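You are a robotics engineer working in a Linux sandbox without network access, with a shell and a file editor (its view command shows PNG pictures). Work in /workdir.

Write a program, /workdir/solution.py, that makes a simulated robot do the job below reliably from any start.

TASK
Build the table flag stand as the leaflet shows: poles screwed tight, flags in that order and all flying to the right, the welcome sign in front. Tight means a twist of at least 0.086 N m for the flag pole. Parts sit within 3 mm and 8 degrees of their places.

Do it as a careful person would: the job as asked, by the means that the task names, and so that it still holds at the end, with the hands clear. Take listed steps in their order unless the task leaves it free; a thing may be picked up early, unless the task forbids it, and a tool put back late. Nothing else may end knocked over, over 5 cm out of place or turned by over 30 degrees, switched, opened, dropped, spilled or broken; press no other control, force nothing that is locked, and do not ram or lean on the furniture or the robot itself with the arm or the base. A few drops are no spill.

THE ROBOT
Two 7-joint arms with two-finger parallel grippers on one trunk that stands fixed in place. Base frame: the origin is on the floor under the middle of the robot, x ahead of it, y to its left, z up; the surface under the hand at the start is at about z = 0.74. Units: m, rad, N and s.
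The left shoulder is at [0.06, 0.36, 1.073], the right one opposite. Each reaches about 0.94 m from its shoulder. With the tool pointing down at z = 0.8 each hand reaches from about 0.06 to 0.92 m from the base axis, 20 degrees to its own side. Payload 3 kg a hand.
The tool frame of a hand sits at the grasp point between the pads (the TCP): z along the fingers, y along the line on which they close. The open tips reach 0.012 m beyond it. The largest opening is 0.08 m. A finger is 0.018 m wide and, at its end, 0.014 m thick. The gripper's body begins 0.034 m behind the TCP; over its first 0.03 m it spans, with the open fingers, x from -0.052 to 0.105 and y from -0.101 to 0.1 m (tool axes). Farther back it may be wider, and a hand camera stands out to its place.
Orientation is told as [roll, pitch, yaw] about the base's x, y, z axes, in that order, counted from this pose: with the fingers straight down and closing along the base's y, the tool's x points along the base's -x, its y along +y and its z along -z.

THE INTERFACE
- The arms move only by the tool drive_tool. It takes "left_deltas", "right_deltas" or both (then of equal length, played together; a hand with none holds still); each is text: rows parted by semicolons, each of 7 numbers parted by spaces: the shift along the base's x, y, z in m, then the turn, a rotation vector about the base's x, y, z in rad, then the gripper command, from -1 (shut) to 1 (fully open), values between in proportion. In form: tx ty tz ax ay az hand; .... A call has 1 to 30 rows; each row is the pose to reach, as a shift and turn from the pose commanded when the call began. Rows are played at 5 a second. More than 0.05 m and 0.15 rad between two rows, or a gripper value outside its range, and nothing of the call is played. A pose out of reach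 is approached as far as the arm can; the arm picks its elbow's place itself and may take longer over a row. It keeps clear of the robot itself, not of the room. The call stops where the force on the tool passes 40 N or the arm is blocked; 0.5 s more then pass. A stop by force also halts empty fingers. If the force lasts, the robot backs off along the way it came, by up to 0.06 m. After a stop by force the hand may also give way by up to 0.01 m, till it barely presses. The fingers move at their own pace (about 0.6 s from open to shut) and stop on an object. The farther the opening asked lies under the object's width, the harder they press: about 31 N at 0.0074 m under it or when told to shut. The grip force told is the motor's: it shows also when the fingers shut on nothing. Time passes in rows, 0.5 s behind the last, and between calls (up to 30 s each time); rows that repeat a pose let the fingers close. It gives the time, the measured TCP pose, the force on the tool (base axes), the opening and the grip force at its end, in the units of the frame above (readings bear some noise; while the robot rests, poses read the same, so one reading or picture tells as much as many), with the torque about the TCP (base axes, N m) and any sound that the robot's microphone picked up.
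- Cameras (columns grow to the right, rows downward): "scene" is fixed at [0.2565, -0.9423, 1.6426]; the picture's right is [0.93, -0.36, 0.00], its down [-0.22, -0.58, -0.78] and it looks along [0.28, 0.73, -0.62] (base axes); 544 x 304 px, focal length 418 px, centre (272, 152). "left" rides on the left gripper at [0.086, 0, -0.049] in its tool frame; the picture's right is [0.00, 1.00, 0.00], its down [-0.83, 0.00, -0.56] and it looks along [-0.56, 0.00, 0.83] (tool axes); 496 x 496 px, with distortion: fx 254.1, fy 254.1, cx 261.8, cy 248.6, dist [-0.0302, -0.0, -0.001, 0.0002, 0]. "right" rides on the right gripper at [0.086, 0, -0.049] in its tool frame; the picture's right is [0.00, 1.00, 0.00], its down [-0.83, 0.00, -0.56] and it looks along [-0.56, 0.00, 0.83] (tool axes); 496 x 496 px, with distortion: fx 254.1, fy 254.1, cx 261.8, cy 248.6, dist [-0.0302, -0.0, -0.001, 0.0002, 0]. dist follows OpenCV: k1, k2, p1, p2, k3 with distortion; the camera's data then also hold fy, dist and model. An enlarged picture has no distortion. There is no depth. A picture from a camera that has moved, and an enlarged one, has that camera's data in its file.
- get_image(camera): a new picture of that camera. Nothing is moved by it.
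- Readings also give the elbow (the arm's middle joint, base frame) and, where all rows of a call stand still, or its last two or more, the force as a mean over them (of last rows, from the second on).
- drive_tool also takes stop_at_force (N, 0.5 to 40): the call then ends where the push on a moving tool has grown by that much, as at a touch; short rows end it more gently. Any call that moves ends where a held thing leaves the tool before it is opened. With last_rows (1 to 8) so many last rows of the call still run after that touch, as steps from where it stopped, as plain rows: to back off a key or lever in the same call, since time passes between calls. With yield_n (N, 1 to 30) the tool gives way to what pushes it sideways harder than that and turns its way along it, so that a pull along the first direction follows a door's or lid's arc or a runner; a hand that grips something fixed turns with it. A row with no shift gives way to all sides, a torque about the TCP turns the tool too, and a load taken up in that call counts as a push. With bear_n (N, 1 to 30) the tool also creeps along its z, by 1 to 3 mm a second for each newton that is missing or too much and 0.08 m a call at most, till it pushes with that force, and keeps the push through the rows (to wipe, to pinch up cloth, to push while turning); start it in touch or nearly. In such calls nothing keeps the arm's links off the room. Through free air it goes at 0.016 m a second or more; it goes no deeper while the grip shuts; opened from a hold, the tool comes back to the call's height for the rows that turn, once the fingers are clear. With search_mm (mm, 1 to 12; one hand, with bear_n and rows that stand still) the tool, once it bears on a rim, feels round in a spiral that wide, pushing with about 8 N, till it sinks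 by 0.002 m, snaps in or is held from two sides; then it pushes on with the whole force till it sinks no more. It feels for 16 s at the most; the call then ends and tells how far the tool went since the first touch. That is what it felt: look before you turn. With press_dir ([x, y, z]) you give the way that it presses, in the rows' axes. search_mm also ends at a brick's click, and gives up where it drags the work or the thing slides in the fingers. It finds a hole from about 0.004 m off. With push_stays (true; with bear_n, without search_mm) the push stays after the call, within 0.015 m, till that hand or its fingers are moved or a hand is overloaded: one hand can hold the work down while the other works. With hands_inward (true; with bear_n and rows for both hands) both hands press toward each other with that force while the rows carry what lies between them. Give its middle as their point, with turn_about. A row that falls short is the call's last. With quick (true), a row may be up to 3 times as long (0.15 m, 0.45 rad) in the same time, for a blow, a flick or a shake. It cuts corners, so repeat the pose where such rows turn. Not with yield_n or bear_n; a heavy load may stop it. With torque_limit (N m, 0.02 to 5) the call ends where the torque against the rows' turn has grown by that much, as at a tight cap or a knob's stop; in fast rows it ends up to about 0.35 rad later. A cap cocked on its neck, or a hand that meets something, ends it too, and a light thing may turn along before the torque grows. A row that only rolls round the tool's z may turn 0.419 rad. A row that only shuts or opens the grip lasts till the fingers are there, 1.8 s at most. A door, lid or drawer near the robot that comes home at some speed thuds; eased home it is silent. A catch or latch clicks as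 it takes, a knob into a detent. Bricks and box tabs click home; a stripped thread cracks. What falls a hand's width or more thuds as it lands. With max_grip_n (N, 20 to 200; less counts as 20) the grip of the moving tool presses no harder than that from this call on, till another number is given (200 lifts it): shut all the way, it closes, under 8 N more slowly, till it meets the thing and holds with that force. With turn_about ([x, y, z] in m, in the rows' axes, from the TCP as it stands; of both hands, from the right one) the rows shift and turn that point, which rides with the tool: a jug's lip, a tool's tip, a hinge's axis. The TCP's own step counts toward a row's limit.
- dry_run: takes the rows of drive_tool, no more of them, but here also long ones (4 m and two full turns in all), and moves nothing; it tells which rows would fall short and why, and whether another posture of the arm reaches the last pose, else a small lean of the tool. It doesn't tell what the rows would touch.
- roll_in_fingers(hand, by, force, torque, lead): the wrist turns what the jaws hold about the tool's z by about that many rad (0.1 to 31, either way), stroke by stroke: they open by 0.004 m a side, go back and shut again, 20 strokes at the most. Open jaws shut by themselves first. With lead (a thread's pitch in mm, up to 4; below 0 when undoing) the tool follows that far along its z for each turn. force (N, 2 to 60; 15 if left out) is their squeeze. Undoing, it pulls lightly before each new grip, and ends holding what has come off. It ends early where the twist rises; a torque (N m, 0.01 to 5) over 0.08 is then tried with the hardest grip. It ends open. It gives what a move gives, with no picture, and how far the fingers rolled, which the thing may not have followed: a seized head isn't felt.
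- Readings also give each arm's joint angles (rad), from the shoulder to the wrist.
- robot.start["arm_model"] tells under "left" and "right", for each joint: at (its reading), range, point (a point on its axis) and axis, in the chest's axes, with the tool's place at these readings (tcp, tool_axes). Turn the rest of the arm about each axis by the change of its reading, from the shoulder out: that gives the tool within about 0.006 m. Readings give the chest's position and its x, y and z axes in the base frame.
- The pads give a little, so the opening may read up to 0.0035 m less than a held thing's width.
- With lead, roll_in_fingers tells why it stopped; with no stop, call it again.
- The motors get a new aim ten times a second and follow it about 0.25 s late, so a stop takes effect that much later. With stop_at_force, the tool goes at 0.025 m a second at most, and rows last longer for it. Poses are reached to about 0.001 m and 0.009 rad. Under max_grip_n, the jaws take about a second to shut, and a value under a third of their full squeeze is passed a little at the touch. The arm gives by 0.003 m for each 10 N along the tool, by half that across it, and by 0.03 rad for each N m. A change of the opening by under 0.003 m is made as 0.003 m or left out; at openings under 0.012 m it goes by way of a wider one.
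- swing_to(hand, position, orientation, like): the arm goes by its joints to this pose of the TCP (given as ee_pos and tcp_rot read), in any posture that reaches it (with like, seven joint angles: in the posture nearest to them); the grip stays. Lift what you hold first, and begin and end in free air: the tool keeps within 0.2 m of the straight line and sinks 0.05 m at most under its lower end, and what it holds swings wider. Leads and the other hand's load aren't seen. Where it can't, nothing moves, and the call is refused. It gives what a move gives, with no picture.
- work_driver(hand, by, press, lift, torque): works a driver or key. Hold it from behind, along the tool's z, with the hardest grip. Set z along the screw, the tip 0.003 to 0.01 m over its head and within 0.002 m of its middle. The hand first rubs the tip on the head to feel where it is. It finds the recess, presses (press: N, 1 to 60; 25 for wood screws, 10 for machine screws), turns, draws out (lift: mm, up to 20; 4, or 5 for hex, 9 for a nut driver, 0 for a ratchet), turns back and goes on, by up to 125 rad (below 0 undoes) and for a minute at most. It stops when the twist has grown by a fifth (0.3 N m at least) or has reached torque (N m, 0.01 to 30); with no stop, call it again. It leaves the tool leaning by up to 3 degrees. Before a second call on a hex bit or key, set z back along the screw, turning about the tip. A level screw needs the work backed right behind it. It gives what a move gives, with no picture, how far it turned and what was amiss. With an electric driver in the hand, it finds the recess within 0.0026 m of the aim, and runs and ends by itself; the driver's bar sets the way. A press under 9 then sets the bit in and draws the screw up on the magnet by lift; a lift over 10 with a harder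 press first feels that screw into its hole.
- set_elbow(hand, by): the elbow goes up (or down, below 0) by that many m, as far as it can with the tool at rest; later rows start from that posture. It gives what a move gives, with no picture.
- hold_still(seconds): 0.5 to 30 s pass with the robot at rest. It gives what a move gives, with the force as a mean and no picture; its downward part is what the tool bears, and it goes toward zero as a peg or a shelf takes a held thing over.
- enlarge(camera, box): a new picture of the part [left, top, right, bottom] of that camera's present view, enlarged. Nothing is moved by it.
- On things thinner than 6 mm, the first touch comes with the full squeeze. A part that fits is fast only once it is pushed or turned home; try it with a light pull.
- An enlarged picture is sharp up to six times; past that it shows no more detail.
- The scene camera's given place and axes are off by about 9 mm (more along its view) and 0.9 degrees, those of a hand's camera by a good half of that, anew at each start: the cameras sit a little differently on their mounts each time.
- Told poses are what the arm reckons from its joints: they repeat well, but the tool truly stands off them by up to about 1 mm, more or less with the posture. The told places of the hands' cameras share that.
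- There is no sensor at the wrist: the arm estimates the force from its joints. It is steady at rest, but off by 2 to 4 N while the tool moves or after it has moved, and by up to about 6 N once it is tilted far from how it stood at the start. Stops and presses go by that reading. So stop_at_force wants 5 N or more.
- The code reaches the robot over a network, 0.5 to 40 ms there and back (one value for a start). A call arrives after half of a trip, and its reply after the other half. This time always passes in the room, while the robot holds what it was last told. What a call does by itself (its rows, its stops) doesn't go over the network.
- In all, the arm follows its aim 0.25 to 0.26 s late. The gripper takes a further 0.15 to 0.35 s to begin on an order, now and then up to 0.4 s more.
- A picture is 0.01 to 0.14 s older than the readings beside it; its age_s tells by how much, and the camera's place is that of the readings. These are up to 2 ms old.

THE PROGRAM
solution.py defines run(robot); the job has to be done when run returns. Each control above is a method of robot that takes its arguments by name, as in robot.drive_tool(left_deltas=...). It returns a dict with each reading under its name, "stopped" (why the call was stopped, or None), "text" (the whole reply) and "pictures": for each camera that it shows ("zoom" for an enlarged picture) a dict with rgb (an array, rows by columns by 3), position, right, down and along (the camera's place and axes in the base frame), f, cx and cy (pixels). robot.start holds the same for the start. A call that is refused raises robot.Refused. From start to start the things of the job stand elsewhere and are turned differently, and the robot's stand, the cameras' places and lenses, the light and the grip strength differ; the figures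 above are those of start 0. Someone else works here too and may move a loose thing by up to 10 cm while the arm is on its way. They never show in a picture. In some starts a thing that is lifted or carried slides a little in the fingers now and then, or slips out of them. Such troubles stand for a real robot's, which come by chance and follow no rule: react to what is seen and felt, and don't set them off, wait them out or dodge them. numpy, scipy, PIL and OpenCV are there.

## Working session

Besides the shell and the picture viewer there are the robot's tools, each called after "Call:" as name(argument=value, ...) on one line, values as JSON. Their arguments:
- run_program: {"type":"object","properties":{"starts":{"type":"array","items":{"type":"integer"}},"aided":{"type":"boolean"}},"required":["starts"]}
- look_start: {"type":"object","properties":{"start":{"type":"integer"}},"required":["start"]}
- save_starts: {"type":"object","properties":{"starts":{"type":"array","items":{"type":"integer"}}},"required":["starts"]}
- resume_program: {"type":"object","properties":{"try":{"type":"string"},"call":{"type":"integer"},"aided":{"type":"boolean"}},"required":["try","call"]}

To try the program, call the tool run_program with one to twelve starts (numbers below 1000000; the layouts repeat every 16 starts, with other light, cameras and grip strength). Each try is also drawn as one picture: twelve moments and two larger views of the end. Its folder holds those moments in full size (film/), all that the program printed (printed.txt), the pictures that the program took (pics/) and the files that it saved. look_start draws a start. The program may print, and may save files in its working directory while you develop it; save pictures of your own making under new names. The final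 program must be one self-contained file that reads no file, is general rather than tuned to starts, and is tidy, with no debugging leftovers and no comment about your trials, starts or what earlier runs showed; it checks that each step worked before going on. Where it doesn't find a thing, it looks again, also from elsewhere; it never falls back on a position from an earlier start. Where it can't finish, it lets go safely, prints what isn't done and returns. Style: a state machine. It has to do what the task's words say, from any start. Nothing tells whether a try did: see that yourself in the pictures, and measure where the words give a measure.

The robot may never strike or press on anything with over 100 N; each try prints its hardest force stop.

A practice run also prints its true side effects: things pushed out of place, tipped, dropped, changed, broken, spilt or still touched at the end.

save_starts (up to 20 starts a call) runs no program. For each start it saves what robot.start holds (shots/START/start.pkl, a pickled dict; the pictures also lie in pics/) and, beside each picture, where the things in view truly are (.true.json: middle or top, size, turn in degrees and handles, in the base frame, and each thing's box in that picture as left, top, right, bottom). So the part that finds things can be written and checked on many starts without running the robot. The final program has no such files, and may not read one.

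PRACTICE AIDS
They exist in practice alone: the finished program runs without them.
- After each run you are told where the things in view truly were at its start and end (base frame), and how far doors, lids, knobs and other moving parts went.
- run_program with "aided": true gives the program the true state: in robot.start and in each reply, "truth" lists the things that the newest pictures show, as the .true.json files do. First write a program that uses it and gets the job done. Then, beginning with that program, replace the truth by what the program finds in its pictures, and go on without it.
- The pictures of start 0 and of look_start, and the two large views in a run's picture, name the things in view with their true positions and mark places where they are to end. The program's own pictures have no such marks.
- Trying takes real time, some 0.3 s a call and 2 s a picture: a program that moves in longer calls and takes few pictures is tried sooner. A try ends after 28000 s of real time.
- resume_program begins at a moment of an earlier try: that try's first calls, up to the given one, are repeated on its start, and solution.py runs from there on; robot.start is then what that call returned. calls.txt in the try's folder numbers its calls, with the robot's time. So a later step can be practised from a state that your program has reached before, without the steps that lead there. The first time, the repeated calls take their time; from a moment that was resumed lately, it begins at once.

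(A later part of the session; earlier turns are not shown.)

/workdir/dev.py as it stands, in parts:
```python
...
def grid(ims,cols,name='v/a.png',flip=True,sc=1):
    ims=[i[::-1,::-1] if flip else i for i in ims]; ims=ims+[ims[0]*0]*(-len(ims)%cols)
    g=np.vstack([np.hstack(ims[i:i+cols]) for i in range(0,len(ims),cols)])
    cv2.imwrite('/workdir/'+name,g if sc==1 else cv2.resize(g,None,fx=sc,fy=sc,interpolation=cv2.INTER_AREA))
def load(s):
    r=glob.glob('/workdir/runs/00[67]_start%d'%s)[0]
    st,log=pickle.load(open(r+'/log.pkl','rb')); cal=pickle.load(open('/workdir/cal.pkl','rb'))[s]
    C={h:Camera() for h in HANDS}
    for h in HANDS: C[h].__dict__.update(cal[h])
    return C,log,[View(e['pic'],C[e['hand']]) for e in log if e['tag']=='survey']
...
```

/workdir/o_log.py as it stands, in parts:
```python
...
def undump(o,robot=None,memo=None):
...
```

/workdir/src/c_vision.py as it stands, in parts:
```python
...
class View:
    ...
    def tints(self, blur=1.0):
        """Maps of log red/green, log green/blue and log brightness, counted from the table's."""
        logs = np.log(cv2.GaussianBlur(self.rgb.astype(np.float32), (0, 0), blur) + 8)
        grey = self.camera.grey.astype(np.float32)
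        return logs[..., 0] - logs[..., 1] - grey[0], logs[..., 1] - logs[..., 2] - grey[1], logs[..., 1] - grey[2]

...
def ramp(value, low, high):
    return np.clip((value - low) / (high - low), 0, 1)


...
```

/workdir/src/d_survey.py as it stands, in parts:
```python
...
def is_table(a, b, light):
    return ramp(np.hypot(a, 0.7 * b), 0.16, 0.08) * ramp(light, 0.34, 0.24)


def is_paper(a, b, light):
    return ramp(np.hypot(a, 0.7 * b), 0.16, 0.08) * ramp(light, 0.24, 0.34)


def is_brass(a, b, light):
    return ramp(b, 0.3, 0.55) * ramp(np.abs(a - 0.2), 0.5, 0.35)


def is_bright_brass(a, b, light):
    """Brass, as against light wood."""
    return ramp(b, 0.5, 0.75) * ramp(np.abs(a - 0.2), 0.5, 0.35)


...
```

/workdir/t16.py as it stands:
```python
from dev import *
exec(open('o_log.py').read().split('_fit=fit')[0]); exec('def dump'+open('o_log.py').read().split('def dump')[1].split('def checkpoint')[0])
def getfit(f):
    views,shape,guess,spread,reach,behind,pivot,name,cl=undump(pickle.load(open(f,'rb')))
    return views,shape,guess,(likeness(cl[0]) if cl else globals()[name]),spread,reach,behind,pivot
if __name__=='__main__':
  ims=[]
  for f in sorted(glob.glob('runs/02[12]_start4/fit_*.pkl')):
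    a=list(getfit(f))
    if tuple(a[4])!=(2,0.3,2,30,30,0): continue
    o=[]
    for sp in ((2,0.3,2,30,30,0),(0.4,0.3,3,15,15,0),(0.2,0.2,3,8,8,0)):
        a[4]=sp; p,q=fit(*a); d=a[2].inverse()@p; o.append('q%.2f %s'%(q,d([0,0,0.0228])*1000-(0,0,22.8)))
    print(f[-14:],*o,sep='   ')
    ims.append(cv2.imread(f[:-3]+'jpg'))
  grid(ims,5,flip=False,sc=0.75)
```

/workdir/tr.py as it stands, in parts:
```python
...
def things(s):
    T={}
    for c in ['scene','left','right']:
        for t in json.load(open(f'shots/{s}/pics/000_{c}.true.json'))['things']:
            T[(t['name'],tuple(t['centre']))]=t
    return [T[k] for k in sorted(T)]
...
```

Call:
run_program(starts=[0,1,2,3,4,5,6,7,8,10,12,14], aided=true)

```text
start 0: the program ran to its end; ended at 313 s after 214 calls; force stops 0; side effects: none; picture: runs/038_start0/film.png
truly, at the start (base frame, m): weighted flag base middle [0.588, 0.048, 0.764], turned -87.0 degrees; rosette middle [0.802, 0.139, 0.744], turned 99.0 degrees; table flag middle [0.893, -0.121, 0.784], turned -98.0 degrees; ball finial middle [0.62, -0.326, 0.755], turned 144.0 degrees; rosette middle [0.727, 0.231, 0.744], turned -109.0 degrees; table flag middle [0.853, -0.116, 0.784], turned -98.0 degrees; ball finial middle [0.691, 0.068, 0.755], turned 54.0 degrees; rosette middle [0.801, 0.243, 0.744], turned -117.0 degrees; table flag middle [0.814, -0.111, 0.784], turned -98.0 degrees; ball finial middle [0.795, 0.073, 0.755], turned -69.0 degrees; rosette middle [0.778, -0.284, 0.744], turned 23.0 degrees; table flag middle [0.774, -0.105, 0.784], turned -98.0 degrees; ball finial middle [0.704, -0.292, 0.755], turned 58.0 degrees; welcome sign middle [0.729, -0.104, 0.764], turned -98.0 degrees;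 flag pole middle [0.651, 0.403, 0.839], turned 76.0 degrees; flag pole middle [0.719, 0.386, 0.839], turned 76.0 degrees
truly, at the end (base frame, m): weighted flag base middle [0.588, 0.048, 0.764], turned -87.0 degrees; rosette middle [0.802, 0.139, 0.744], turned 99.0 degrees; table flag middle [0.896, -0.122, 0.784], turned -99.0 degrees; ball finial middle [0.614, -0.324, 0.755], turned 143.0 degrees; rosette middle [0.727, 0.231, 0.744], turned -109.0 degrees; table flag middle [0.842, -0.127, 0.759], turned -101.0 degrees; rosette middle [0.801, 0.243, 0.744], turned -117.0 degrees; table flag middle [0.816, -0.11, 0.784], turned -101.0 degrees; ball finial middle [0.784, 0.077, 0.755], turned -69.0 degrees; rosette middle [0.778, -0.284, 0.744], turned 23.0 degrees; table flag middle [0.777, -0.104, 0.784], turned -99.0 degrees; ball finial middle [0.704, -0.292, 0.755], turned 58.0 degrees; welcome sign middle [0.7, -0.101, 0.75], turned -99.0 degrees; flag pole middle [0.651, 0.403, 0.839], turned 76.0 degrees; flag pole middle [0.719, 0.386, 0.839], turned 76.0 degrees; flag pole middle [0.633, 0.336, 0.839], turned 76.0 degrees

start 1: the program ran to its end; ended at 328 s after 218 calls; force stops 0; side effects: none; picture: runs/038_start1/film.png
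truly, at the start (base frame, m): weighted flag base middle [0.615, 0.15, 0.764], turned -90.0 degrees; rosette middle [0.753, 0.022, 0.744], turned 142.0 degrees; table flag middle [0.842, -0.154, 0.784], turned -89.0 degrees; ball finial middle [0.802, 0.086, 0.755], turned 179.0 degrees; rosette middle [0.815, 0.216, 0.744], turned -113.0 degrees; table flag middle [0.802, -0.155, 0.784], turned -89.0 degrees; ball finial middle [0.547, -0.095, 0.755], turned -16.0 degrees; rosette middle [0.747, 0.233, 0.744], turned 34.0 degrees; table flag middle [0.762, -0.155, 0.784], turned -89.0 degrees; ball finial middle [0.498, 0.045, 0.755], turned -53.0 degrees; rosette middle [0.715, 0.095, 0.744], turned -42.0 degrees; table flag middle [0.722, -0.155, 0.784], turned -89.0 degrees; ball finial middle [0.5, -0.074, 0.755], turned -2.0 degrees; welcome sign middle [0.677, -0.161, 0.764], turned -89.0 degrees; flag pole middle [0.74, 0.482, 0.839], turned 89.0 degrees; flag pole middle [0.81, 0.48, 0.839], turned 89.0 degrees
truly, at the end (base frame, m): weighted flag base middle [0.615, 0.15, 0.764], turned -90.0 degrees; rosette middle [0.753, 0.022, 0.744], turned 142.0 degrees; table flag middle [0.842, -0.154, 0.784], turned -89.0 degrees; ball finial middle [0.794, 0.089, 0.755], turned 179.0 degrees; rosette middle [0.815, 0.216, 0.744], turned -113.0 degrees; table flag middle [0.802, -0.155, 0.784], turned -89.0 degrees; ball finial middle [0.535, -0.099, 0.755], turned -16.0 degrees; rosette middle [0.747, 0.233, 0.744], turned 34.0 degrees; table flag middle [0.762, -0.155, 0.784], turned -89.0 degrees; ball finial middle [0.498, 0.045, 0.755], turned -53.0 degrees; rosette middle [0.715, 0.095, 0.744], turned -42.0 degrees; table flag middle [0.722, -0.155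, 0.784], turned -89.0 degrees; ball finial middle [0.5, -0.074, 0.755], turned -2.0 degrees; welcome sign middle [0.689, -0.165, 0.757], turned -89.0 degrees; flag pole middle [0.74, 0.482, 0.839], turned 89.0 degrees; flag pole middle [0.875, 0.512, 0.82], turned 107.0 degrees

start 2: the program ran to its end; ended at 310 s after 206 calls; force stops 0; side effects: none; picture: runs/038_start2/film.png
truly, at the start (base frame, m): weighted flag base middle [0.565, 0.05, 0.764], turned -90.0 degrees; rosette middle [0.789, -0.08, 0.744], turned 72.0 degrees; table flag middle [0.676, -0.258, 0.784], turned -94.0 degrees; ball finial middle [0.648, -0.007, 0.755], turned 20.0 degrees; rosette middle [0.44, 0.037, 0.744], turned -108.0 degrees; table flag middle [0.636, -0.255, 0.784], turned -94.0 degrees; ball finial middle [0.756, 0.088, 0.755], turned 100.0 degrees; rosette middle [0.721, 0.026, 0.744], turned -145.0 degrees; table flag middle [0.596, -0.253, 0.784], turned -94.0 degrees; ball finial middle [0.444, -0.08, 0.755], turned 151.0 degrees; rosette middle [0.647, 0.135, 0.744], turned 76.0 degrees; table flag middle [0.557, -0.25, 0.784], turned -94.0 degrees; ball finial middle [0.745, -0.381, 0.755], turned -72.0 degrees; welcome sign middle [0.511, -0.252, 0.764], turned -94.0 degrees; flag pole middle [0.576, 0.372, 0.839], turned 95.0 degrees; flag pole middle [0.646, 0.378, 0.839], turned 95.0 degrees
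truly, at the end (base frame, m): weighted flag base middle [0.565, 0.05, 0.764], turned -90.0 degrees; rosette middle [0.789, -0.08, 0.744], turned 72.0 degrees; table flag middle [0.676, -0.258, 0.784], turned -94.0 degrees; ball finial middle [0.648, -0.007, 0.755], turned 20.0 degrees; rosette middle [0.44, 0.037, 0.744], turned -108.0 degrees; table flag middle [0.636, -0.255, 0.784], turned -94.0 degrees; ball finial middle [0.756, 0.088, 0.755], turned 100.0 degrees; rosette middle [0.721, 0.026, 0.744], turned -145.0 degrees; table flag middle [0.596, -0.253, 0.784], turned -94.0 degrees; rosette middle [0.647, 0.135, 0.744], turned 76.0 degrees; table flag middle [0.557, -0.25, 0.784], turned -94.0 degrees; ball finial middle [0.743, -0.377, 0.755], turned -73.0 degrees; welcome sign middle [0.505, -0.248, 0.774], turned -94.0 degrees; flag pole middle [0.576, 0.372, 0.839], turned 95.0 degrees; flag pole middle [0.635, 0.381, 0.862], turned 94.0 degrees; flag pole middle [0.582, 0.303, 0.839], turned 95.0 degrees

start 3: the program ran to its end; ended at 309 s after 205 calls; force stops 0; side effects: none; picture: runs/038_start3/film.png
truly, at the start (base frame, m): weighted flag base middle [0.565, 0.05, 0.764], turned -90.0 degrees; rosette middle [0.479, -0.007, 0.744], turned -11.0 degrees; table flag middle [0.825, -0.207, 0.784], turned -92.0 degrees; ball finial middle [0.491, -0.393, 0.755], turned -67.0 degrees; rosette middle [0.456, 0.049, 0.744], turned -82.0 degrees; table flag middle [0.785, -0.206, 0.784], turned -92.0 degrees; ball finial middle [0.69, -0.054, 0.755], turned -81.0 degrees; rosette middle [0.719, 0.189, 0.744], turned 124.0 degrees; table flag middle [0.745, -0.204, 0.784], turned -92.0 degrees; ball finial middle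 [0.789, -0.348, 0.755], turned 88.0 degrees; rosette middle [0.736, -0.018, 0.744], turned -161.0 degrees; table flag middle [0.705, -0.203, 0.784], turned -92.0 degrees; ball finial middle [0.603, -0.361, 0.755], turned 157.0 degrees; welcome sign middle [0.66, -0.206, 0.764], turned -92.0 degrees; flag pole middle [0.729, 0.387, 0.839], turned 62.0 degrees; flag pole middle [0.791, 0.354, 0.839], turned 62.0 degrees
truly, at the end (base frame, m): weighted flag base middle [0.565, 0.05, 0.764], turned -90.0 degrees; rosette middle [0.479, -0.007, 0.744], turned -11.0 degrees; table flag middle [0.825, -0.207, 0.784], turned -92.0 degrees; ball finial middle [0.482, -0.397, 0.755], turned -66.0 degrees; rosette middle [0.456, 0.049, 0.744], turned -82.0 degrees; table flag middle [0.785, -0.206, 0.784], turned -92.0 degrees; ball finial middle [0.69, -0.054, 0.755], turned -81.0 degrees; rosette middle [0.719, 0.189, 0.744], turned 124.0 degrees; table flag middle [0.745, -0.204, 0.784], turned -92.0 degrees; ball finial middle [0.786, -0.345, 0.755], turned 86.0 degrees; rosette middle [0.736, -0.018, 0.744], turned -161.0 degrees; table flag middle [0.705, -0.203, 0.784], turned -92.0 degrees; ball finial middle [0.603, -0.361, 0.755], turned 157.0 degrees; welcome sign middle [0.653, -0.202, 0.774], turned -92.0 degrees; flag pole middle [0.729, 0.387, 0.839], turned 62.0 degrees; flag pole middle [0.78, 0.358, 0.862], turned 62.0 degrees

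start 4: the program ran to its end; ended at 275 s after 187 calls; force stops 0; side effects: none; picture: runs/038_start4/film.png
truly, at the start (base frame, m): weighted flag base middle [0.508, 0.063, 0.764], turned -94.0 degrees; rosette middle [0.769, 0.058, 0.744], turned 90.0 degrees; table flag middle [0.82, -0.078, 0.784], turned -94.0 degrees; ball finial middle [0.637, -0.221, 0.755], turned -29.0 degrees; rosette middle [0.64, 0.57, 0.744], turned -47.0 degrees; table flag middle [0.78, -0.075, 0.784], turned -94.0 degrees; ball finial middle [0.581, -0.193, 0.755], turned 134.0 degrees; rosette middle [0.534, 0.409, 0.744], turned 35.0 degrees; table flag middle [0.74, -0.073, 0.784], turned -94.0 degrees; ball finial middle [0.731, -0.234, 0.755], turned 157.0 degrees; rosette middle [0.386, 0.277, 0.744], turned 59.0 degrees; table flag middle [0.7, -0.07, 0.784], turned -94.0 degrees; ball finial middle [0.451, -0.266, 0.755], turned 25.0 degrees; welcome sign middle [0.655, -0.073, 0.764], turned -94.0 degrees; flag pole middle [0.66, 0.457, 0.839], turned 98.0 degrees; flag pole middle [0.729, 0.466, 0.839], turned 98.0 degrees
truly, at the end (base frame, m): weighted flag base middle [0.508, 0.063, 0.764], turned -94.0 degrees; rosette middle [0.769, 0.058, 0.744], turned 90.0 degrees; table flag middle [0.82, -0.078, 0.784], turned -94.0 degrees; ball finial middle [0.637, -0.221, 0.755], turned -29.0 degrees; rosette middle [0.64, 0.57, 0.744], turned -47.0 degrees; table flag middle [0.78, -0.075, 0.784], turned -94.0 degrees; ball finial middle [0.604, -0.112, 0.755], turned 140.0 degrees; rosette middle [0.529, 0.409, 0.744], turned 31.0 degrees; table flag middle [0.74, -0.073, 0.784], turned -94.0 degrees; ball finial middle [0.731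, -0.234, 0.755], turned 157.0 degrees; rosette middle [0.386, 0.277, 0.744], turned 59.0 degrees; table flag middle [0.7, -0.07, 0.784], turned -94.0 degrees; ball finial middle [0.446, -0.27, 0.755], turned 25.0 degrees; welcome sign middle [0.646, -0.077, 0.774], turned -93.0 degrees; flag pole middle [0.554, 0.377, 0.747], turned -175.0 degrees; flag pole middle [0.729, 0.466, 0.839], turned 98.0 degrees

start 5: the program ran to its end; ended at 332 s after 224 calls; force stops 0; side effects: none; picture: runs/038_start5/film.png
truly, at the start (base frame, m): weighted flag base middle [0.529, 0.207, 0.764], turned -99.0 degrees; rosette middle [0.651, 0.321, 0.744], turned 83.0 degrees; table flag middle [0.815, 0.03, 0.784], turned -81.0 degrees; ball finial middle [0.518, -0.094, 0.755], turned 101.0 degrees; rosette middle [0.755, 0.259, 0.744], turned 58.0 degrees; table flag middle [0.775, 0.024, 0.784], turned -81.0 degrees; ball finial middle [0.686, 0.149, 0.755], turned 94.0 degrees; rosette middle [0.756, 0.173, 0.744], turned 23.0 degrees; table flag middle [0.736, 0.019, 0.784], turned -81.0 degrees; ball finial middle [0.506, -0.045, 0.755], turned 150.0 degrees; rosette middle [0.816, -0.134, 0.744], turned 175.0 degrees; table flag middle [0.696, 0.013, 0.784], turned -81.0 degrees; ball finial middle [0.736, -0.141, 0.755], turned 37.0 degrees; welcome sign middle [0.653, 0.001, 0.764], turned -81.0 degrees; flag pole middle [0.643, 0.546, 0.839], turned 81.0 degrees; flag pole middle [0.712, 0.534, 0.839], turned 81.0 degrees
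truly, at the end (base frame, m): weighted flag base middle [0.529, 0.207, 0.764], turned -99.0 degrees; rosette middle [0.651, 0.321, 0.744], turned 83.0 degrees; table flag middle [0.815, 0.03, 0.784], turned -81.0 degrees; ball finial middle [0.518, -0.094, 0.755], turned 101.0 degrees; rosette middle [0.755, 0.259, 0.744], turned 58.0 degrees; table flag middle [0.758, 0.011, 0.789], turned -77.0 degrees; ball finial middle [0.686, 0.149, 0.755], turned 94.0 degrees; rosette middle [0.756, 0.173, 0.744], turned 23.0 degrees; table flag middle [0.734, 0.018, 0.784], turned -82.0 degrees; ball finial middle [0.499, -0.041, 0.755], turned 150.0 degrees; rosette middle [0.816, -0.134, 0.744], turned 175.0 degrees; table flag middle [0.696, 0.013, 0.784], turned -81.0 degrees; ball finial middle [0.733, -0.143, 0.755], turned 38.0 degrees; welcome sign middle [0.643, 0.005, 0.774], turned -81.0 degrees; flag pole middle [0.643, 0.546, 0.839], turned 81.0 degrees; flag pole middle [0.712, 0.534, 0.839], turned 81.0 degrees

start 6: the program ran to its end; ended at 301 s after 202 calls; force stops 0; side effects: none; picture: runs/038_start6/film.png
truly, at the start (base frame, m): weighted flag base middle [0.615, 0.2, 0.764], turned -90.0 degrees; rosette middle [0.463, 0.218, 0.744], turned 61.0 degrees; table flag middle [0.86, -0.065, 0.784], turned -90.0 degrees; ball finial middle [0.442, 0.087, 0.755], turned 139.0 degrees; rosette middle [0.79, 0.227, 0.744], turned 175.0 degrees; table flag middle [0.82, -0.065, 0.784], turned -90.0 degrees; ball finial middle [0.397, -0.081, 0.755], turned 82.0 degrees; rosette middle [0.83, 0.37, 0.744], turned -90.0 degrees; table flag middle [0.78, -0.065, 0.784], turned -90.0 degrees; ball finial middle [0.697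, -0.233, 0.755], turned -3.0 degrees; rosette middle [0.713, 0.257, 0.744], turned -68.0 degrees; table flag middle [0.74, -0.065, 0.784], turned -90.0 degrees; ball finial middle [0.559, -0.052, 0.755], turned -135.0 degrees; welcome sign middle [0.695, -0.07, 0.764], turned -90.0 degrees; flag pole middle [0.53, 0.584, 0.839], turned 80.0 degrees; flag pole middle [0.599, 0.572, 0.839], turned 80.0 degrees
truly, at the end (base frame, m): weighted flag base middle [0.615, 0.2, 0.764], turned -90.0 degrees; rosette middle [0.463, 0.218, 0.744], turned 61.0 degrees; table flag middle [0.86, -0.065, 0.784], turned -90.0 degrees; ball finial middle [0.442, 0.087, 0.755], turned 139.0 degrees; rosette middle [0.79, 0.227, 0.744], turned 175.0 degrees; table flag middle [0.82, -0.065, 0.784], turned -90.0 degrees; ball finial middle [0.397, -0.081, 0.755], turned 82.0 degrees; rosette middle [0.83, 0.37, 0.744], turned -90.0 degrees; table flag middle [0.78, -0.065, 0.784], turned -90.0 degrees; ball finial middle [0.687, -0.235, 0.755], turned -3.0 degrees; rosette middle [0.713, 0.257, 0.744], turned -68.0 degrees; table flag middle [0.74, -0.065, 0.784], turned -90.0 degrees; ball finial middle [0.534, -0.055, 0.748], turned -79.0 degrees; welcome sign middle [0.686, -0.074, 0.774], turned -90.0 degrees; flag pole middle [0.53, 0.584, 0.839], turned 80.0 degrees; flag pole middle [0.683, 0.605, 0.764], turned 75.0 degrees

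start 7: the program ran to its end; ended at 314 s after 213 calls; force stops 0; side effects: none; picture: runs/038_start7/film.png
truly, at the start (base frame, m): weighted flag base middle [0.623, 0.214, 0.764], turned -89.0 degrees; rosette middle [0.572, 0.587, 0.744], turned -50.0 degrees; table flag middle [0.858, -0.062, 0.784], turned -88.0 degrees; ball finial middle [0.565, -0.147, 0.755], turned -61.0 degrees; rosette middle [0.718, 0.198, 0.744], turned -115.0 degrees; table flag middle [0.818, -0.064, 0.784], turned -88.0 degrees; ball finial middle [0.543, 0.006, 0.755], turned 44.0 degrees; rosette middle [0.813, 0.128, 0.744], turned 60.0 degrees; table flag middle [0.778, -0.065, 0.784], turned -88.0 degrees; ball finial middle [0.638, -0.05, 0.755], turned 146.0 degrees; rosette middle [0.494, 0.375, 0.744], turned 93.0 degrees; table flag middle [0.738, -0.067, 0.784], turned -88.0 degrees; ball finial middle [0.777, -0.205, 0.755], turned -171.0 degrees; welcome sign middle [0.693, -0.074, 0.764], turned -88.0 degrees; flag pole middle [0.655, 0.525, 0.839], turned 90.0 degrees; flag pole middle [0.725, 0.525, 0.839], turned 90.0 degrees
truly, at the end (base frame, m): weighted flag base middle [0.623, 0.214, 0.764], turned -89.0 degrees; rosette middle [0.572, 0.587, 0.744], turned -50.0 degrees; table flag middle [0.858, -0.062, 0.784], turned -88.0 degrees; ball finial middle [0.588, -0.163, 0.748], turned -116.0 degrees; rosette middle [0.718, 0.198, 0.744], turned -115.0 degrees; table flag middle [0.818, -0.064, 0.784], turned -88.0 degrees; ball finial middle [0.536, 0.004, 0.755], turned 44.0 degrees; rosette middle [0.813, 0.128, 0.744], turned 60.0 degrees; table flag middle [0.769, -0.069, 0.784], turned -88.0 degrees; ball finial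 middle [0.638, -0.05, 0.755], turned 146.0 degrees; rosette middle [0.494, 0.375, 0.744], turned 93.0 degrees; table flag middle [0.738, -0.067, 0.784], turned -88.0 degrees; ball finial middle [0.777, -0.205, 0.755], turned -171.0 degrees; welcome sign middle [0.687, -0.075, 0.774], turned -87.0 degrees; flag pole middle [0.655, 0.525, 0.839], turned 90.0 degrees; flag pole middle [0.725, 0.525, 0.839], turned 90.0 degrees

start 8: the program ran to its end; ended at 281 s after 185 calls; force stops 0; side effects: none; picture: runs/038_start8/film.png
truly, at the start (base frame, m): weighted flag base middle [0.565, 0.1, 0.764], turned -90.0 degrees; rosette middle [0.699, 0.16, 0.744], turned -140.0 degrees; table flag middle [0.821, -0.168, 0.784], turned -92.0 degrees; ball finial middle [0.361, 0.008, 0.755], turned -153.0 degrees; rosette middle [0.476, -0.011, 0.744], turned -75.0 degrees; table flag middle [0.781, -0.167, 0.784], turned -92.0 degrees; ball finial middle [0.709, 0.071, 0.755], turned 173.0 degrees; rosette middle [0.756, -0.003, 0.744], turned -84.0 degrees; table flag middle [0.741, -0.165, 0.784], turned -92.0 degrees; ball finial middle [0.475, -0.06, 0.755], turned 43.0 degrees; rosette middle [0.68, -0.047, 0.744], turned -122.0 degrees; table flag middle [0.701, -0.164, 0.784], turned -92.0 degrees; ball finial middle [0.629, -0.272, 0.755], turned -147.0 degrees; welcome sign middle [0.656, -0.168, 0.764], turned -92.0 degrees; flag pole middle [0.563, 0.473, 0.839], turned 50.0 degrees; flag pole middle [0.617, 0.429, 0.839], turned 50.0 degrees
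truly, at the end (base frame, m): weighted flag base middle [0.565, 0.1, 0.764], turned -90.0 degrees; rosette middle [0.699, 0.16, 0.744], turned -140.0 degrees; table flag middle [0.821, -0.168, 0.784], turned -92.0 degrees; ball finial middle [0.361, 0.008, 0.755], turned -153.0 degrees; rosette middle [0.476, -0.011, 0.744], turned -75.0 degrees; table flag middle [0.781, -0.167, 0.784], turned -92.0 degrees; ball finial middle [0.706, 0.074, 0.755], turned 173.0 degrees; rosette middle [0.756, -0.003, 0.744], turned -84.0 degrees; table flag middle [0.741, -0.165, 0.784], turned -92.0 degrees; ball finial middle [0.408, -0.03, 0.755], turned 30.0 degrees; rosette middle [0.68, -0.047, 0.744], turned -122.0 degrees; table flag middle [0.701, -0.164, 0.784], turned -92.0 degrees; ball finial middle [0.629, -0.272, 0.755], turned -147.0 degrees; welcome sign middle [0.649, -0.164, 0.774], turned -92.0 degrees; flag pole middle [0.563, 0.473, 0.839], turned 50.0 degrees; flag pole middle [0.697, 0.477, 0.764], turned 132.0 degrees

start 10: the program ran to its end; ended at 273 s after 184 calls; force stops 0; side effects: none; picture: runs/038_start10/film.png
truly, at the start (base frame, m): weighted flag base middle [0.423, -0.127, 0.764], turned 101.0 degrees; rosette middle [0.825, 0.021, 0.744], turned 102.0 degrees; table flag middle [0.812, -0.25, 0.784], turned -92.0 degrees; ball finial middle [0.623, -0.383, 0.755], turned -107.0 degrees; rosette middle [0.731, 0.425, 0.744], turned -57.0 degrees; table flag middle [0.772, -0.248, 0.784], turned -92.0 degrees; ball finial middle [0.898, -0.117, 0.755], turned 120.0 degrees; rosette middle [0.589, 0.215, 0.744], turned 47.0 degrees; table flag middle [0.732, -0.246, 0.784], turned -92.0 degrees; ball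 finial middle [0.669, -0.407, 0.755], turned 31.0 degrees; rosette middle [0.717, -0.028, 0.744], turned -71.0 degrees; table flag middle [0.692, -0.245, 0.784], turned -92.0 degrees; ball finial middle [0.527, -0.504, 0.755], turned -1.0 degrees; welcome sign middle [0.647, -0.248, 0.764], turned -92.0 degrees; flag pole middle [0.738, 0.272, 0.839], turned 81.0 degrees; flag pole middle [0.807, 0.261, 0.839], turned 81.0 degrees
truly, at the end (base frame, m): weighted flag base middle [0.423, -0.127, 0.764], turned 101.0 degrees; rosette middle [0.825, 0.021, 0.744], turned 102.0 degrees; table flag middle [0.812, -0.25, 0.784], turned -92.0 degrees; ball finial middle [0.623, -0.383, 0.755], turned -118.0 degrees; rosette middle [0.731, 0.425, 0.744], turned -57.0 degrees; table flag middle [0.763, -0.251, 0.784], turned -91.0 degrees; ball finial middle [0.898, -0.117, 0.755], turned 120.0 degrees; rosette middle [0.589, 0.215, 0.744], turned 47.0 degrees; table flag middle [0.732, -0.246, 0.784], turned -92.0 degrees; ball finial middle [0.669, -0.407, 0.755], turned 31.0 degrees; rosette middle [0.717, -0.028, 0.744], turned -71.0 degrees; table flag middle [0.692, -0.245, 0.784], turned -92.0 degrees; ball finial middle [0.527, -0.504, 0.755], turned -1.0 degrees; welcome sign middle [0.636, -0.243, 0.774], turned -92.0 degrees; flag pole middle [0.738, 0.272, 0.839], turned 81.0 degrees; flag pole middle [0.807, 0.261, 0.839], turned 81.0 degrees

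start 12: the program ran to its end; ended at 303 s after 204 calls; force stops 0; side effects: none; picture: runs/038_start12/film.png
truly, at the start (base frame, m): weighted flag base middle [0.491, 0.195, 0.764], turned 67.0 degrees; rosette middle [0.521, 0.441, 0.744], turned 65.0 degrees; table flag middle [0.819, -0.099, 0.784], turned -90.0 degrees; ball finial middle [0.681, 0.286, 0.755], turned -149.0 degrees; rosette middle [0.658, 0.112, 0.744], turned 22.0 degrees; table flag middle [0.779, -0.099, 0.784], turned -90.0 degrees; ball finial middle [0.489, -0.102, 0.755], turned 175.0 degrees; rosette middle [0.462, -0.051, 0.744], turned 81.0 degrees; table flag middle [0.739, -0.1, 0.784], turned -90.0 degrees; ball finial middle [0.761, 0.072, 0.755], turned 139.0 degrees; rosette middle [0.734, 0.279, 0.744], turned -85.0 degrees; table flag middle [0.699, -0.1, 0.784], turned -90.0 degrees; ball finial middle [0.503, -0.168, 0.755], turned -25.0 degrees; welcome sign middle [0.654, -0.106, 0.764], turned -90.0 degrees; flag pole middle [0.684, 0.479, 0.839], turned 87.0 degrees; flag pole middle [0.754, 0.476, 0.839], turned 87.0 degrees
truly, at the end (base frame, m): weighted flag base middle [0.491, 0.195, 0.764], turned 67.0 degrees; rosette middle [0.521, 0.441, 0.744], turned 65.0 degrees; table flag middle [0.819, -0.099, 0.784], turned -90.0 degrees; ball finial middle [0.675, 0.284, 0.755], turned -149.0 degrees; rosette middle [0.658, 0.112, 0.744], turned 22.0 degrees; table flag middle [0.779, -0.099, 0.784], turned -90.0 degrees; ball finial middle [0.487, -0.099, 0.755], turned 175.0 degrees; rosette middle [0.462, -0.051, 0.744], turned 81.0 degrees; table flag middle [0.739, -0.1, 0.784], turned -90.0 degrees; ball finial middle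 [0.761, 0.072, 0.755], turned 139.0 degrees; rosette middle [0.734, 0.279, 0.744], turned -85.0 degrees; table flag middle [0.699, -0.1, 0.784], turned -90.0 degrees; ball finial middle [0.503, -0.168, 0.755], turned -25.0 degrees; welcome sign middle [0.671, -0.106, 0.757], turned -89.0 degrees; flag pole middle [0.736, 0.555, 0.764], turned -51.0 degrees; flag pole middle [0.754, 0.476, 0.839], turned 87.0 degrees

start 14: the program ran to its end; ended at 328 s after 227 calls; force stops 0; side effects: none; picture: runs/038_start14/film.png
truly, at the start (base frame, m): weighted flag base middle [0.517, 0.092, 0.764], turned -21.0 degrees; rosette middle [0.518, 0.276, 0.744], turned 73.0 degrees; table flag middle [0.773, -0.125, 0.784], turned -91.0 degrees; ball finial middle [0.592, -0.24, 0.755], turned 111.0 degrees; rosette middle [0.711, 0.281, 0.744], turned 53.0 degrees; table flag middle [0.733, -0.125, 0.784], turned -91.0 degrees; ball finial middle [0.752, -0.002, 0.755], turned 6.0 degrees; rosette middle [0.639, 0.281, 0.744], turned 38.0 degrees; table flag middle [0.693, -0.125, 0.784], turned -91.0 degrees; ball finial middle [0.741, 0.082, 0.755], turned -93.0 degrees; rosette middle [0.802, 0.161, 0.744], turned 115.0 degrees; table flag middle [0.653, -0.124, 0.784], turned -91.0 degrees; ball finial middle [0.544, -0.121, 0.755], turned -33.0 degrees; welcome sign middle [0.608, -0.129, 0.764], turned -91.0 degrees; flag pole middle [0.626, 0.471, 0.839], turned 100.0 degrees; flag pole middle [0.694, 0.484, 0.839], turned 100.0 degrees
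truly, at the end (base frame, m): weighted flag base middle [0.517, 0.092, 0.764], turned -21.0 degrees; rosette middle [0.518, 0.276, 0.744], turned 73.0 degrees; table flag middle [0.773, -0.125, 0.784], turned -91.0 degrees; ball finial middle [0.589, -0.241, 0.755], turned 111.0 degrees; rosette middle [0.711, 0.281, 0.744], turned 53.0 degrees; table flag middle [0.733, -0.125, 0.784], turned -91.0 degrees; ball finial middle [0.752, -0.002, 0.755], turned 6.0 degrees; rosette middle [0.639, 0.281, 0.744], turned 38.0 degrees; table flag middle [0.676, -0.134, 0.789], turned -85.0 degrees; ball finial middle [0.739, 0.08, 0.755], turned -93.0 degrees; rosette middle [0.802, 0.161, 0.744], turned 115.0 degrees; table flag middle [0.652, -0.124, 0.784], turned -92.0 degrees; ball finial middle [0.544, -0.121, 0.755], turned -33.0 degrees; welcome sign middle [0.598, -0.133, 0.774], turned -91.0 degrees; flag pole middle [0.626, 0.471, 0.839], turned 100.0 degrees; flag pole middle [0.781, 0.476, 0.764], turned 76.0 degrees
```

```bash
cd /workdir; grep -h -E '^(drop|skip|unseen|!!)' runs/038_start*/printed.txt | cut -c1-120 | awk '{print}' | head -90; cat > t29.py <<'EOF'
from t16 import *
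def drops(s,run='038'):
    return undump(pickle.load(open('runs/%s_start%d/drops.pkl'%(run,s),'rb')))
SS=[0,1,2,3,4,5,6,7,8,10,12,14]
if __name__=='__main__':
    ims=[]
    for s in SS:
        first,views,sc,close,T=drops(s)
        for k,x,vs in close:
            if sc.things[k].kind in sys.argv[1:] and (x['tilt']>3 or 'all' in sys.argv):
                for v in vs[1:3]:
                    im=v.rgb[::-1,::-1,::-1].copy(); cv2.putText(im,'%d %s'%(s,x['tilt']),(5,25),0,0.9,(255,255,255),2); ims.append(im)
    grid(ims[:24],6,flip=False,sc=0.55)
EOF
python t29.py sign flag
```

```text
skip flag blue
!! pole the part has slipped out of the left hand
drop sign None [0.715, -0.108, 0.863] -> [0.7, -0.101, 0.75] -99.0 121
drop flag yellow [0.849, -0.119, 0.859] -> [0.842, -0.127, 0.759] -101.0 90
drop finial None [0.614, -0.325, 0.868] -> [0.614, -0.324, 0.755] 143.0 0
drop finial None [0.782, 0.078, 0.828] -> [0.784, 0.077, 0.755] -69.0 0
unseen pole
skip flag green
skip flag blue
drop sign None [0.668, -0.167, 0.867] -> [0.689, -0.165, 0.757] -89.0 90
drop finial None [0.795, 0.09, 0.875] -> [0.794, 0.089, 0.755] 179.0 0
drop finial None [0.537, -0.097, 0.852] -> [0.535, -0.099, 0.755] -16.0 0
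drop pole None [0.805, 0.479, 0.895] -> [0.875, 0.512, 0.82] 107.0 57
skip flag red
!! finial the part has slipped out of the right hand
skip finial None
drop sign None [0.637, -0.245, 0.828] -> [0.636, -0.243, 0.774] -92.0 0
drop flag yellow [0.764, -0.254, 0.922] -> [0.763, -0.251, 0.784] -91.0 0
drop finial None [0.623, -0.383, 0.788] -> [0.623, -0.383, 0.755] -118.0 0
unseen pole
skip flag green
skip flag blue
drop sign None [0.651, -0.111, 0.827] -> [0.671, -0.106, 0.757] -89.0 90
drop finial None [0.486, -0.099, 0.827] -> [0.487, -0.099, 0.755] 175.0 0
drop finial None [0.674, 0.284, 0.828] -> [0.675, 0.284, 0.755] -149.0 0
drop pole None [0.682, 0.475, 0.89] -> [0.736, 0.555, 0.764] -51.0 103
skip flag yellow
drop sign None [0.597, -0.136, 0.801] -> [0.598, -0.133, 0.774] -91.0 0
drop flag red [0.69, -0.128, 0.916] -> [0.676, -0.134, 0.789] -85.0 46
drop finial None [0.589, -0.241, 0.856] -> [0.589, -0.241, 0.755] 111.0 0
drop finial None [0.74, 0.08, 0.87] -> [0.739, 0.08, 0.755] -93.0 0
drop pole None [0.684, 0.483, 0.908] -> [0.781, 0.476, 0.764] 76.0 103
skip flag green
skip flag red
drop sign None [0.505, -0.251, 0.867] -> [0.505, -0.248, 0.774] -94.0 0
drop finial None [0.742, -0.378, 0.812] -> [0.743, -0.377, 0.755] -73.0 0
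drop finial None [0.436, -0.083, 0.848] -> [0.436, -0.085, 0.755] 151.0 0
drop pole None [0.635, 0.382, 0.892] -> [0.635, 0.381, 0.862] 94.0 0
skip flag green
skip flag red
drop sign None [0.653, -0.206, 0.867] -> [0.653, -0.202, 0.774] -92.0 0
drop finial None [0.786, -0.345, 0.806] -> [0.786, -0.345, 0.755] 86.0 0
drop finial None [0.483, -0.398, 0.848] -> [0.482, -0.397, 0.755] -66.0 0
drop pole None [0.779, 0.358, 0.893] -> [0.78, 0.358, 0.862] 62.0 0
skip flag green
skip flag red
!! finial a finial is not where it was expected
drop sign None [0.645, -0.08, 0.832] -> [0.646, -0.077, 0.774] -93.0 0
drop finial None [0.446, -0.27, 0.811] -> [0.446, -0.27, 0.755] 25.0 0
drop pole None [0.658, 0.459, 0.912] -> [0.554, 0.377, 0.747] -175.0 91
skip flag blue
drop sign None [0.643, 0.003, 0.826] -> [0.643, 0.005, 0.774] -81.0 0
drop flag yellow [0.771, 0.021, 0.872] -> [0.758, 0.011, 0.789] -77.0 44
drop finial None [0.496, -0.04, 0.859] -> [0.499, -0.041, 0.755] 150.0 0
drop finial None [0.732, -0.142, 0.821] -> [0.733, -0.143, 0.755] 38.0 0
unseen pole
skip flag green
skip flag blue
drop sign None [0.684, -0.076, 0.867] -> [0.686, -0.074, 0.774] -90.0 0
drop finial None [0.55, -0.047, 0.876] -> [0.534, -0.055, 0.748] -79.0 85
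drop finial None [0.686, -0.233, 0.852] -> [0.687, -0.235, 0.755] -3.0 0
drop pole None [0.594, 0.57, 0.895] -> [0.683, 0.605, 0.764] 75.0 103
skip flag yellow
drop sign None [0.687, -0.077, 0.804] -> [0.687, -0.075, 0.774] -87.0 0
drop flag red [0.769, -0.07, 0.854] -> [0.769, -0.069, 0.784] -88.0 0
drop finial None [0.535, 0.003, 0.864] -> [0.536, 0.004, 0.755] 44.0 0
drop finial None [0.563, -0.144, 0.801] -> [0.588, -0.163, 0.748] -116.0 85
unseen pole
skip flag green
skip flag red
!! finial a finial is not where it was expected
drop sign None [0.649, -0.165, 0.867] -> [0.649, -0.164, 0.774] -92.0 0
drop finial None [0.706, 0.075, 0.811] -> [0.706, 0.074, 0.755] 173.0 0
drop pole None [0.609, 0.424, 0.92] -> [0.697, 0.477, 0.764] 132.0 103
```

View /workdir/v/a.png

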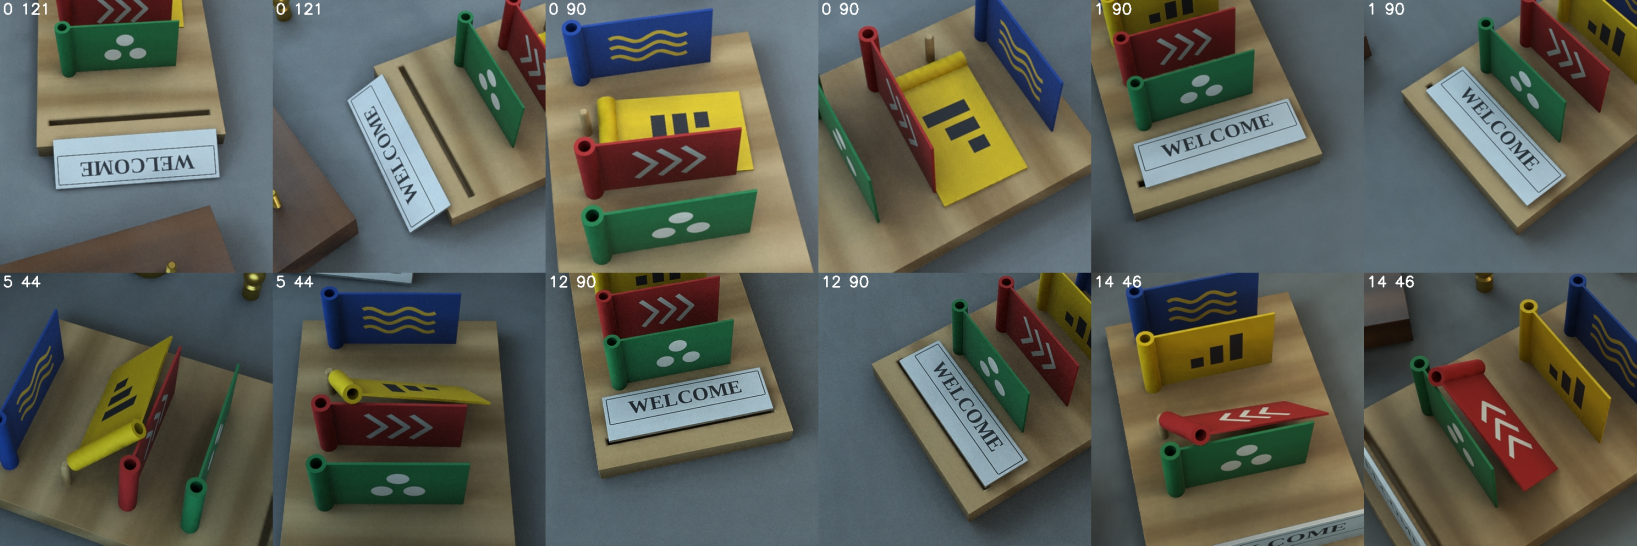

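```bash
cd /workdir && python t29.py pole finial
```

```text
(no output)
```

View /workdir/v/a.png

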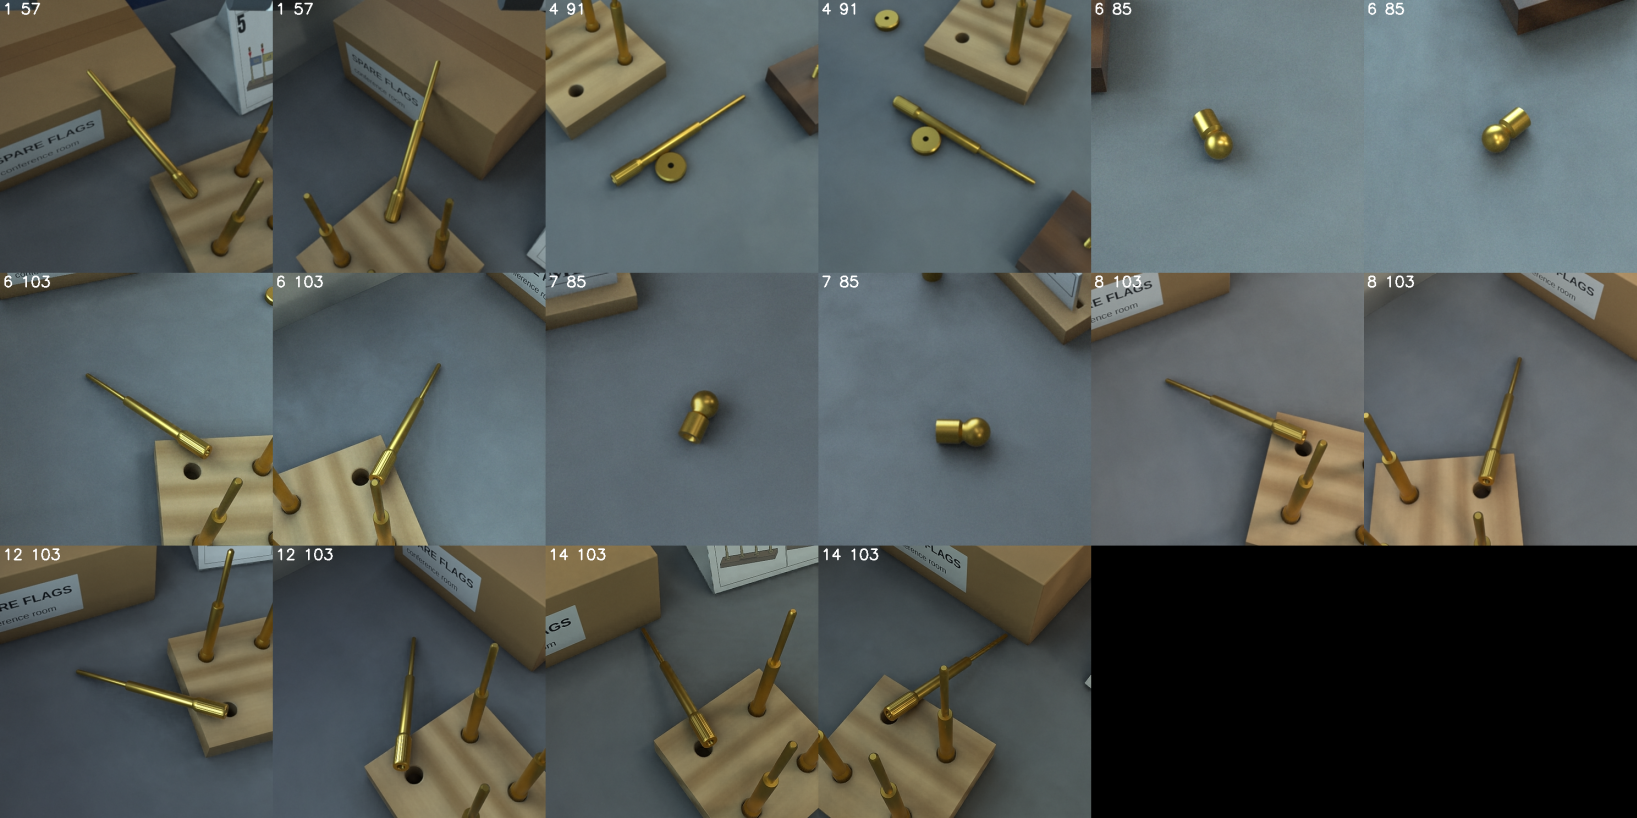

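```bash
cd /workdir && cat > t30.py <<'EOF'
from t29 import *
ims=[]
for s in (2,3,4,6,10,14):
    first,views,sc,close,T=drops(s)
    for k,x,vs in close:
        if sc.things[k].kind=='sign':
            for v in vs: ims.append(v.rgb[::-1,::-1,::-1])
grid(ims,8,flip=False,sc=0.4)
ims=[]
for s,kind in ((14,'pole'),(1,'pole'),(6,'pole'),(0,'flag'),(0,'sign'),(4,'sign')):
    first,views,sc,close,T=drops(s)
    for k,x,vs in close:
        if sc.things[k].kind==kind:
            for v in vs[1:3]:
                a,b,l=v.tints(1.0)
                m={'pole':np.dstack([is_brass(a,b,l),is_bright_brass(a,b,l),ramp(b-a,0.25,0.45)]),'flag':np.dstack([ramp(np.hypot(a-0.26,b-1.42),0.5,0.3),is_bright_brass(a,b,l),ramp(b-a,0.25,0.45)]),'sign':np.dstack([is_paper(a,b,l),is_table(a,b,l),ramp(l,-0.5,0.8)])}[kind]
                ims.append((255*m).astype(np.uint8))
a=cv2.imread('v/a.png'); grid(ims,6,sc=0.535); b=cv2.imread('v/a.png'); cv2.imwrite('v/a.png',np.vstack([a[:,:1585],b[:,:1585]]))
EOF
python t30.py
```

```text
(no output)
```

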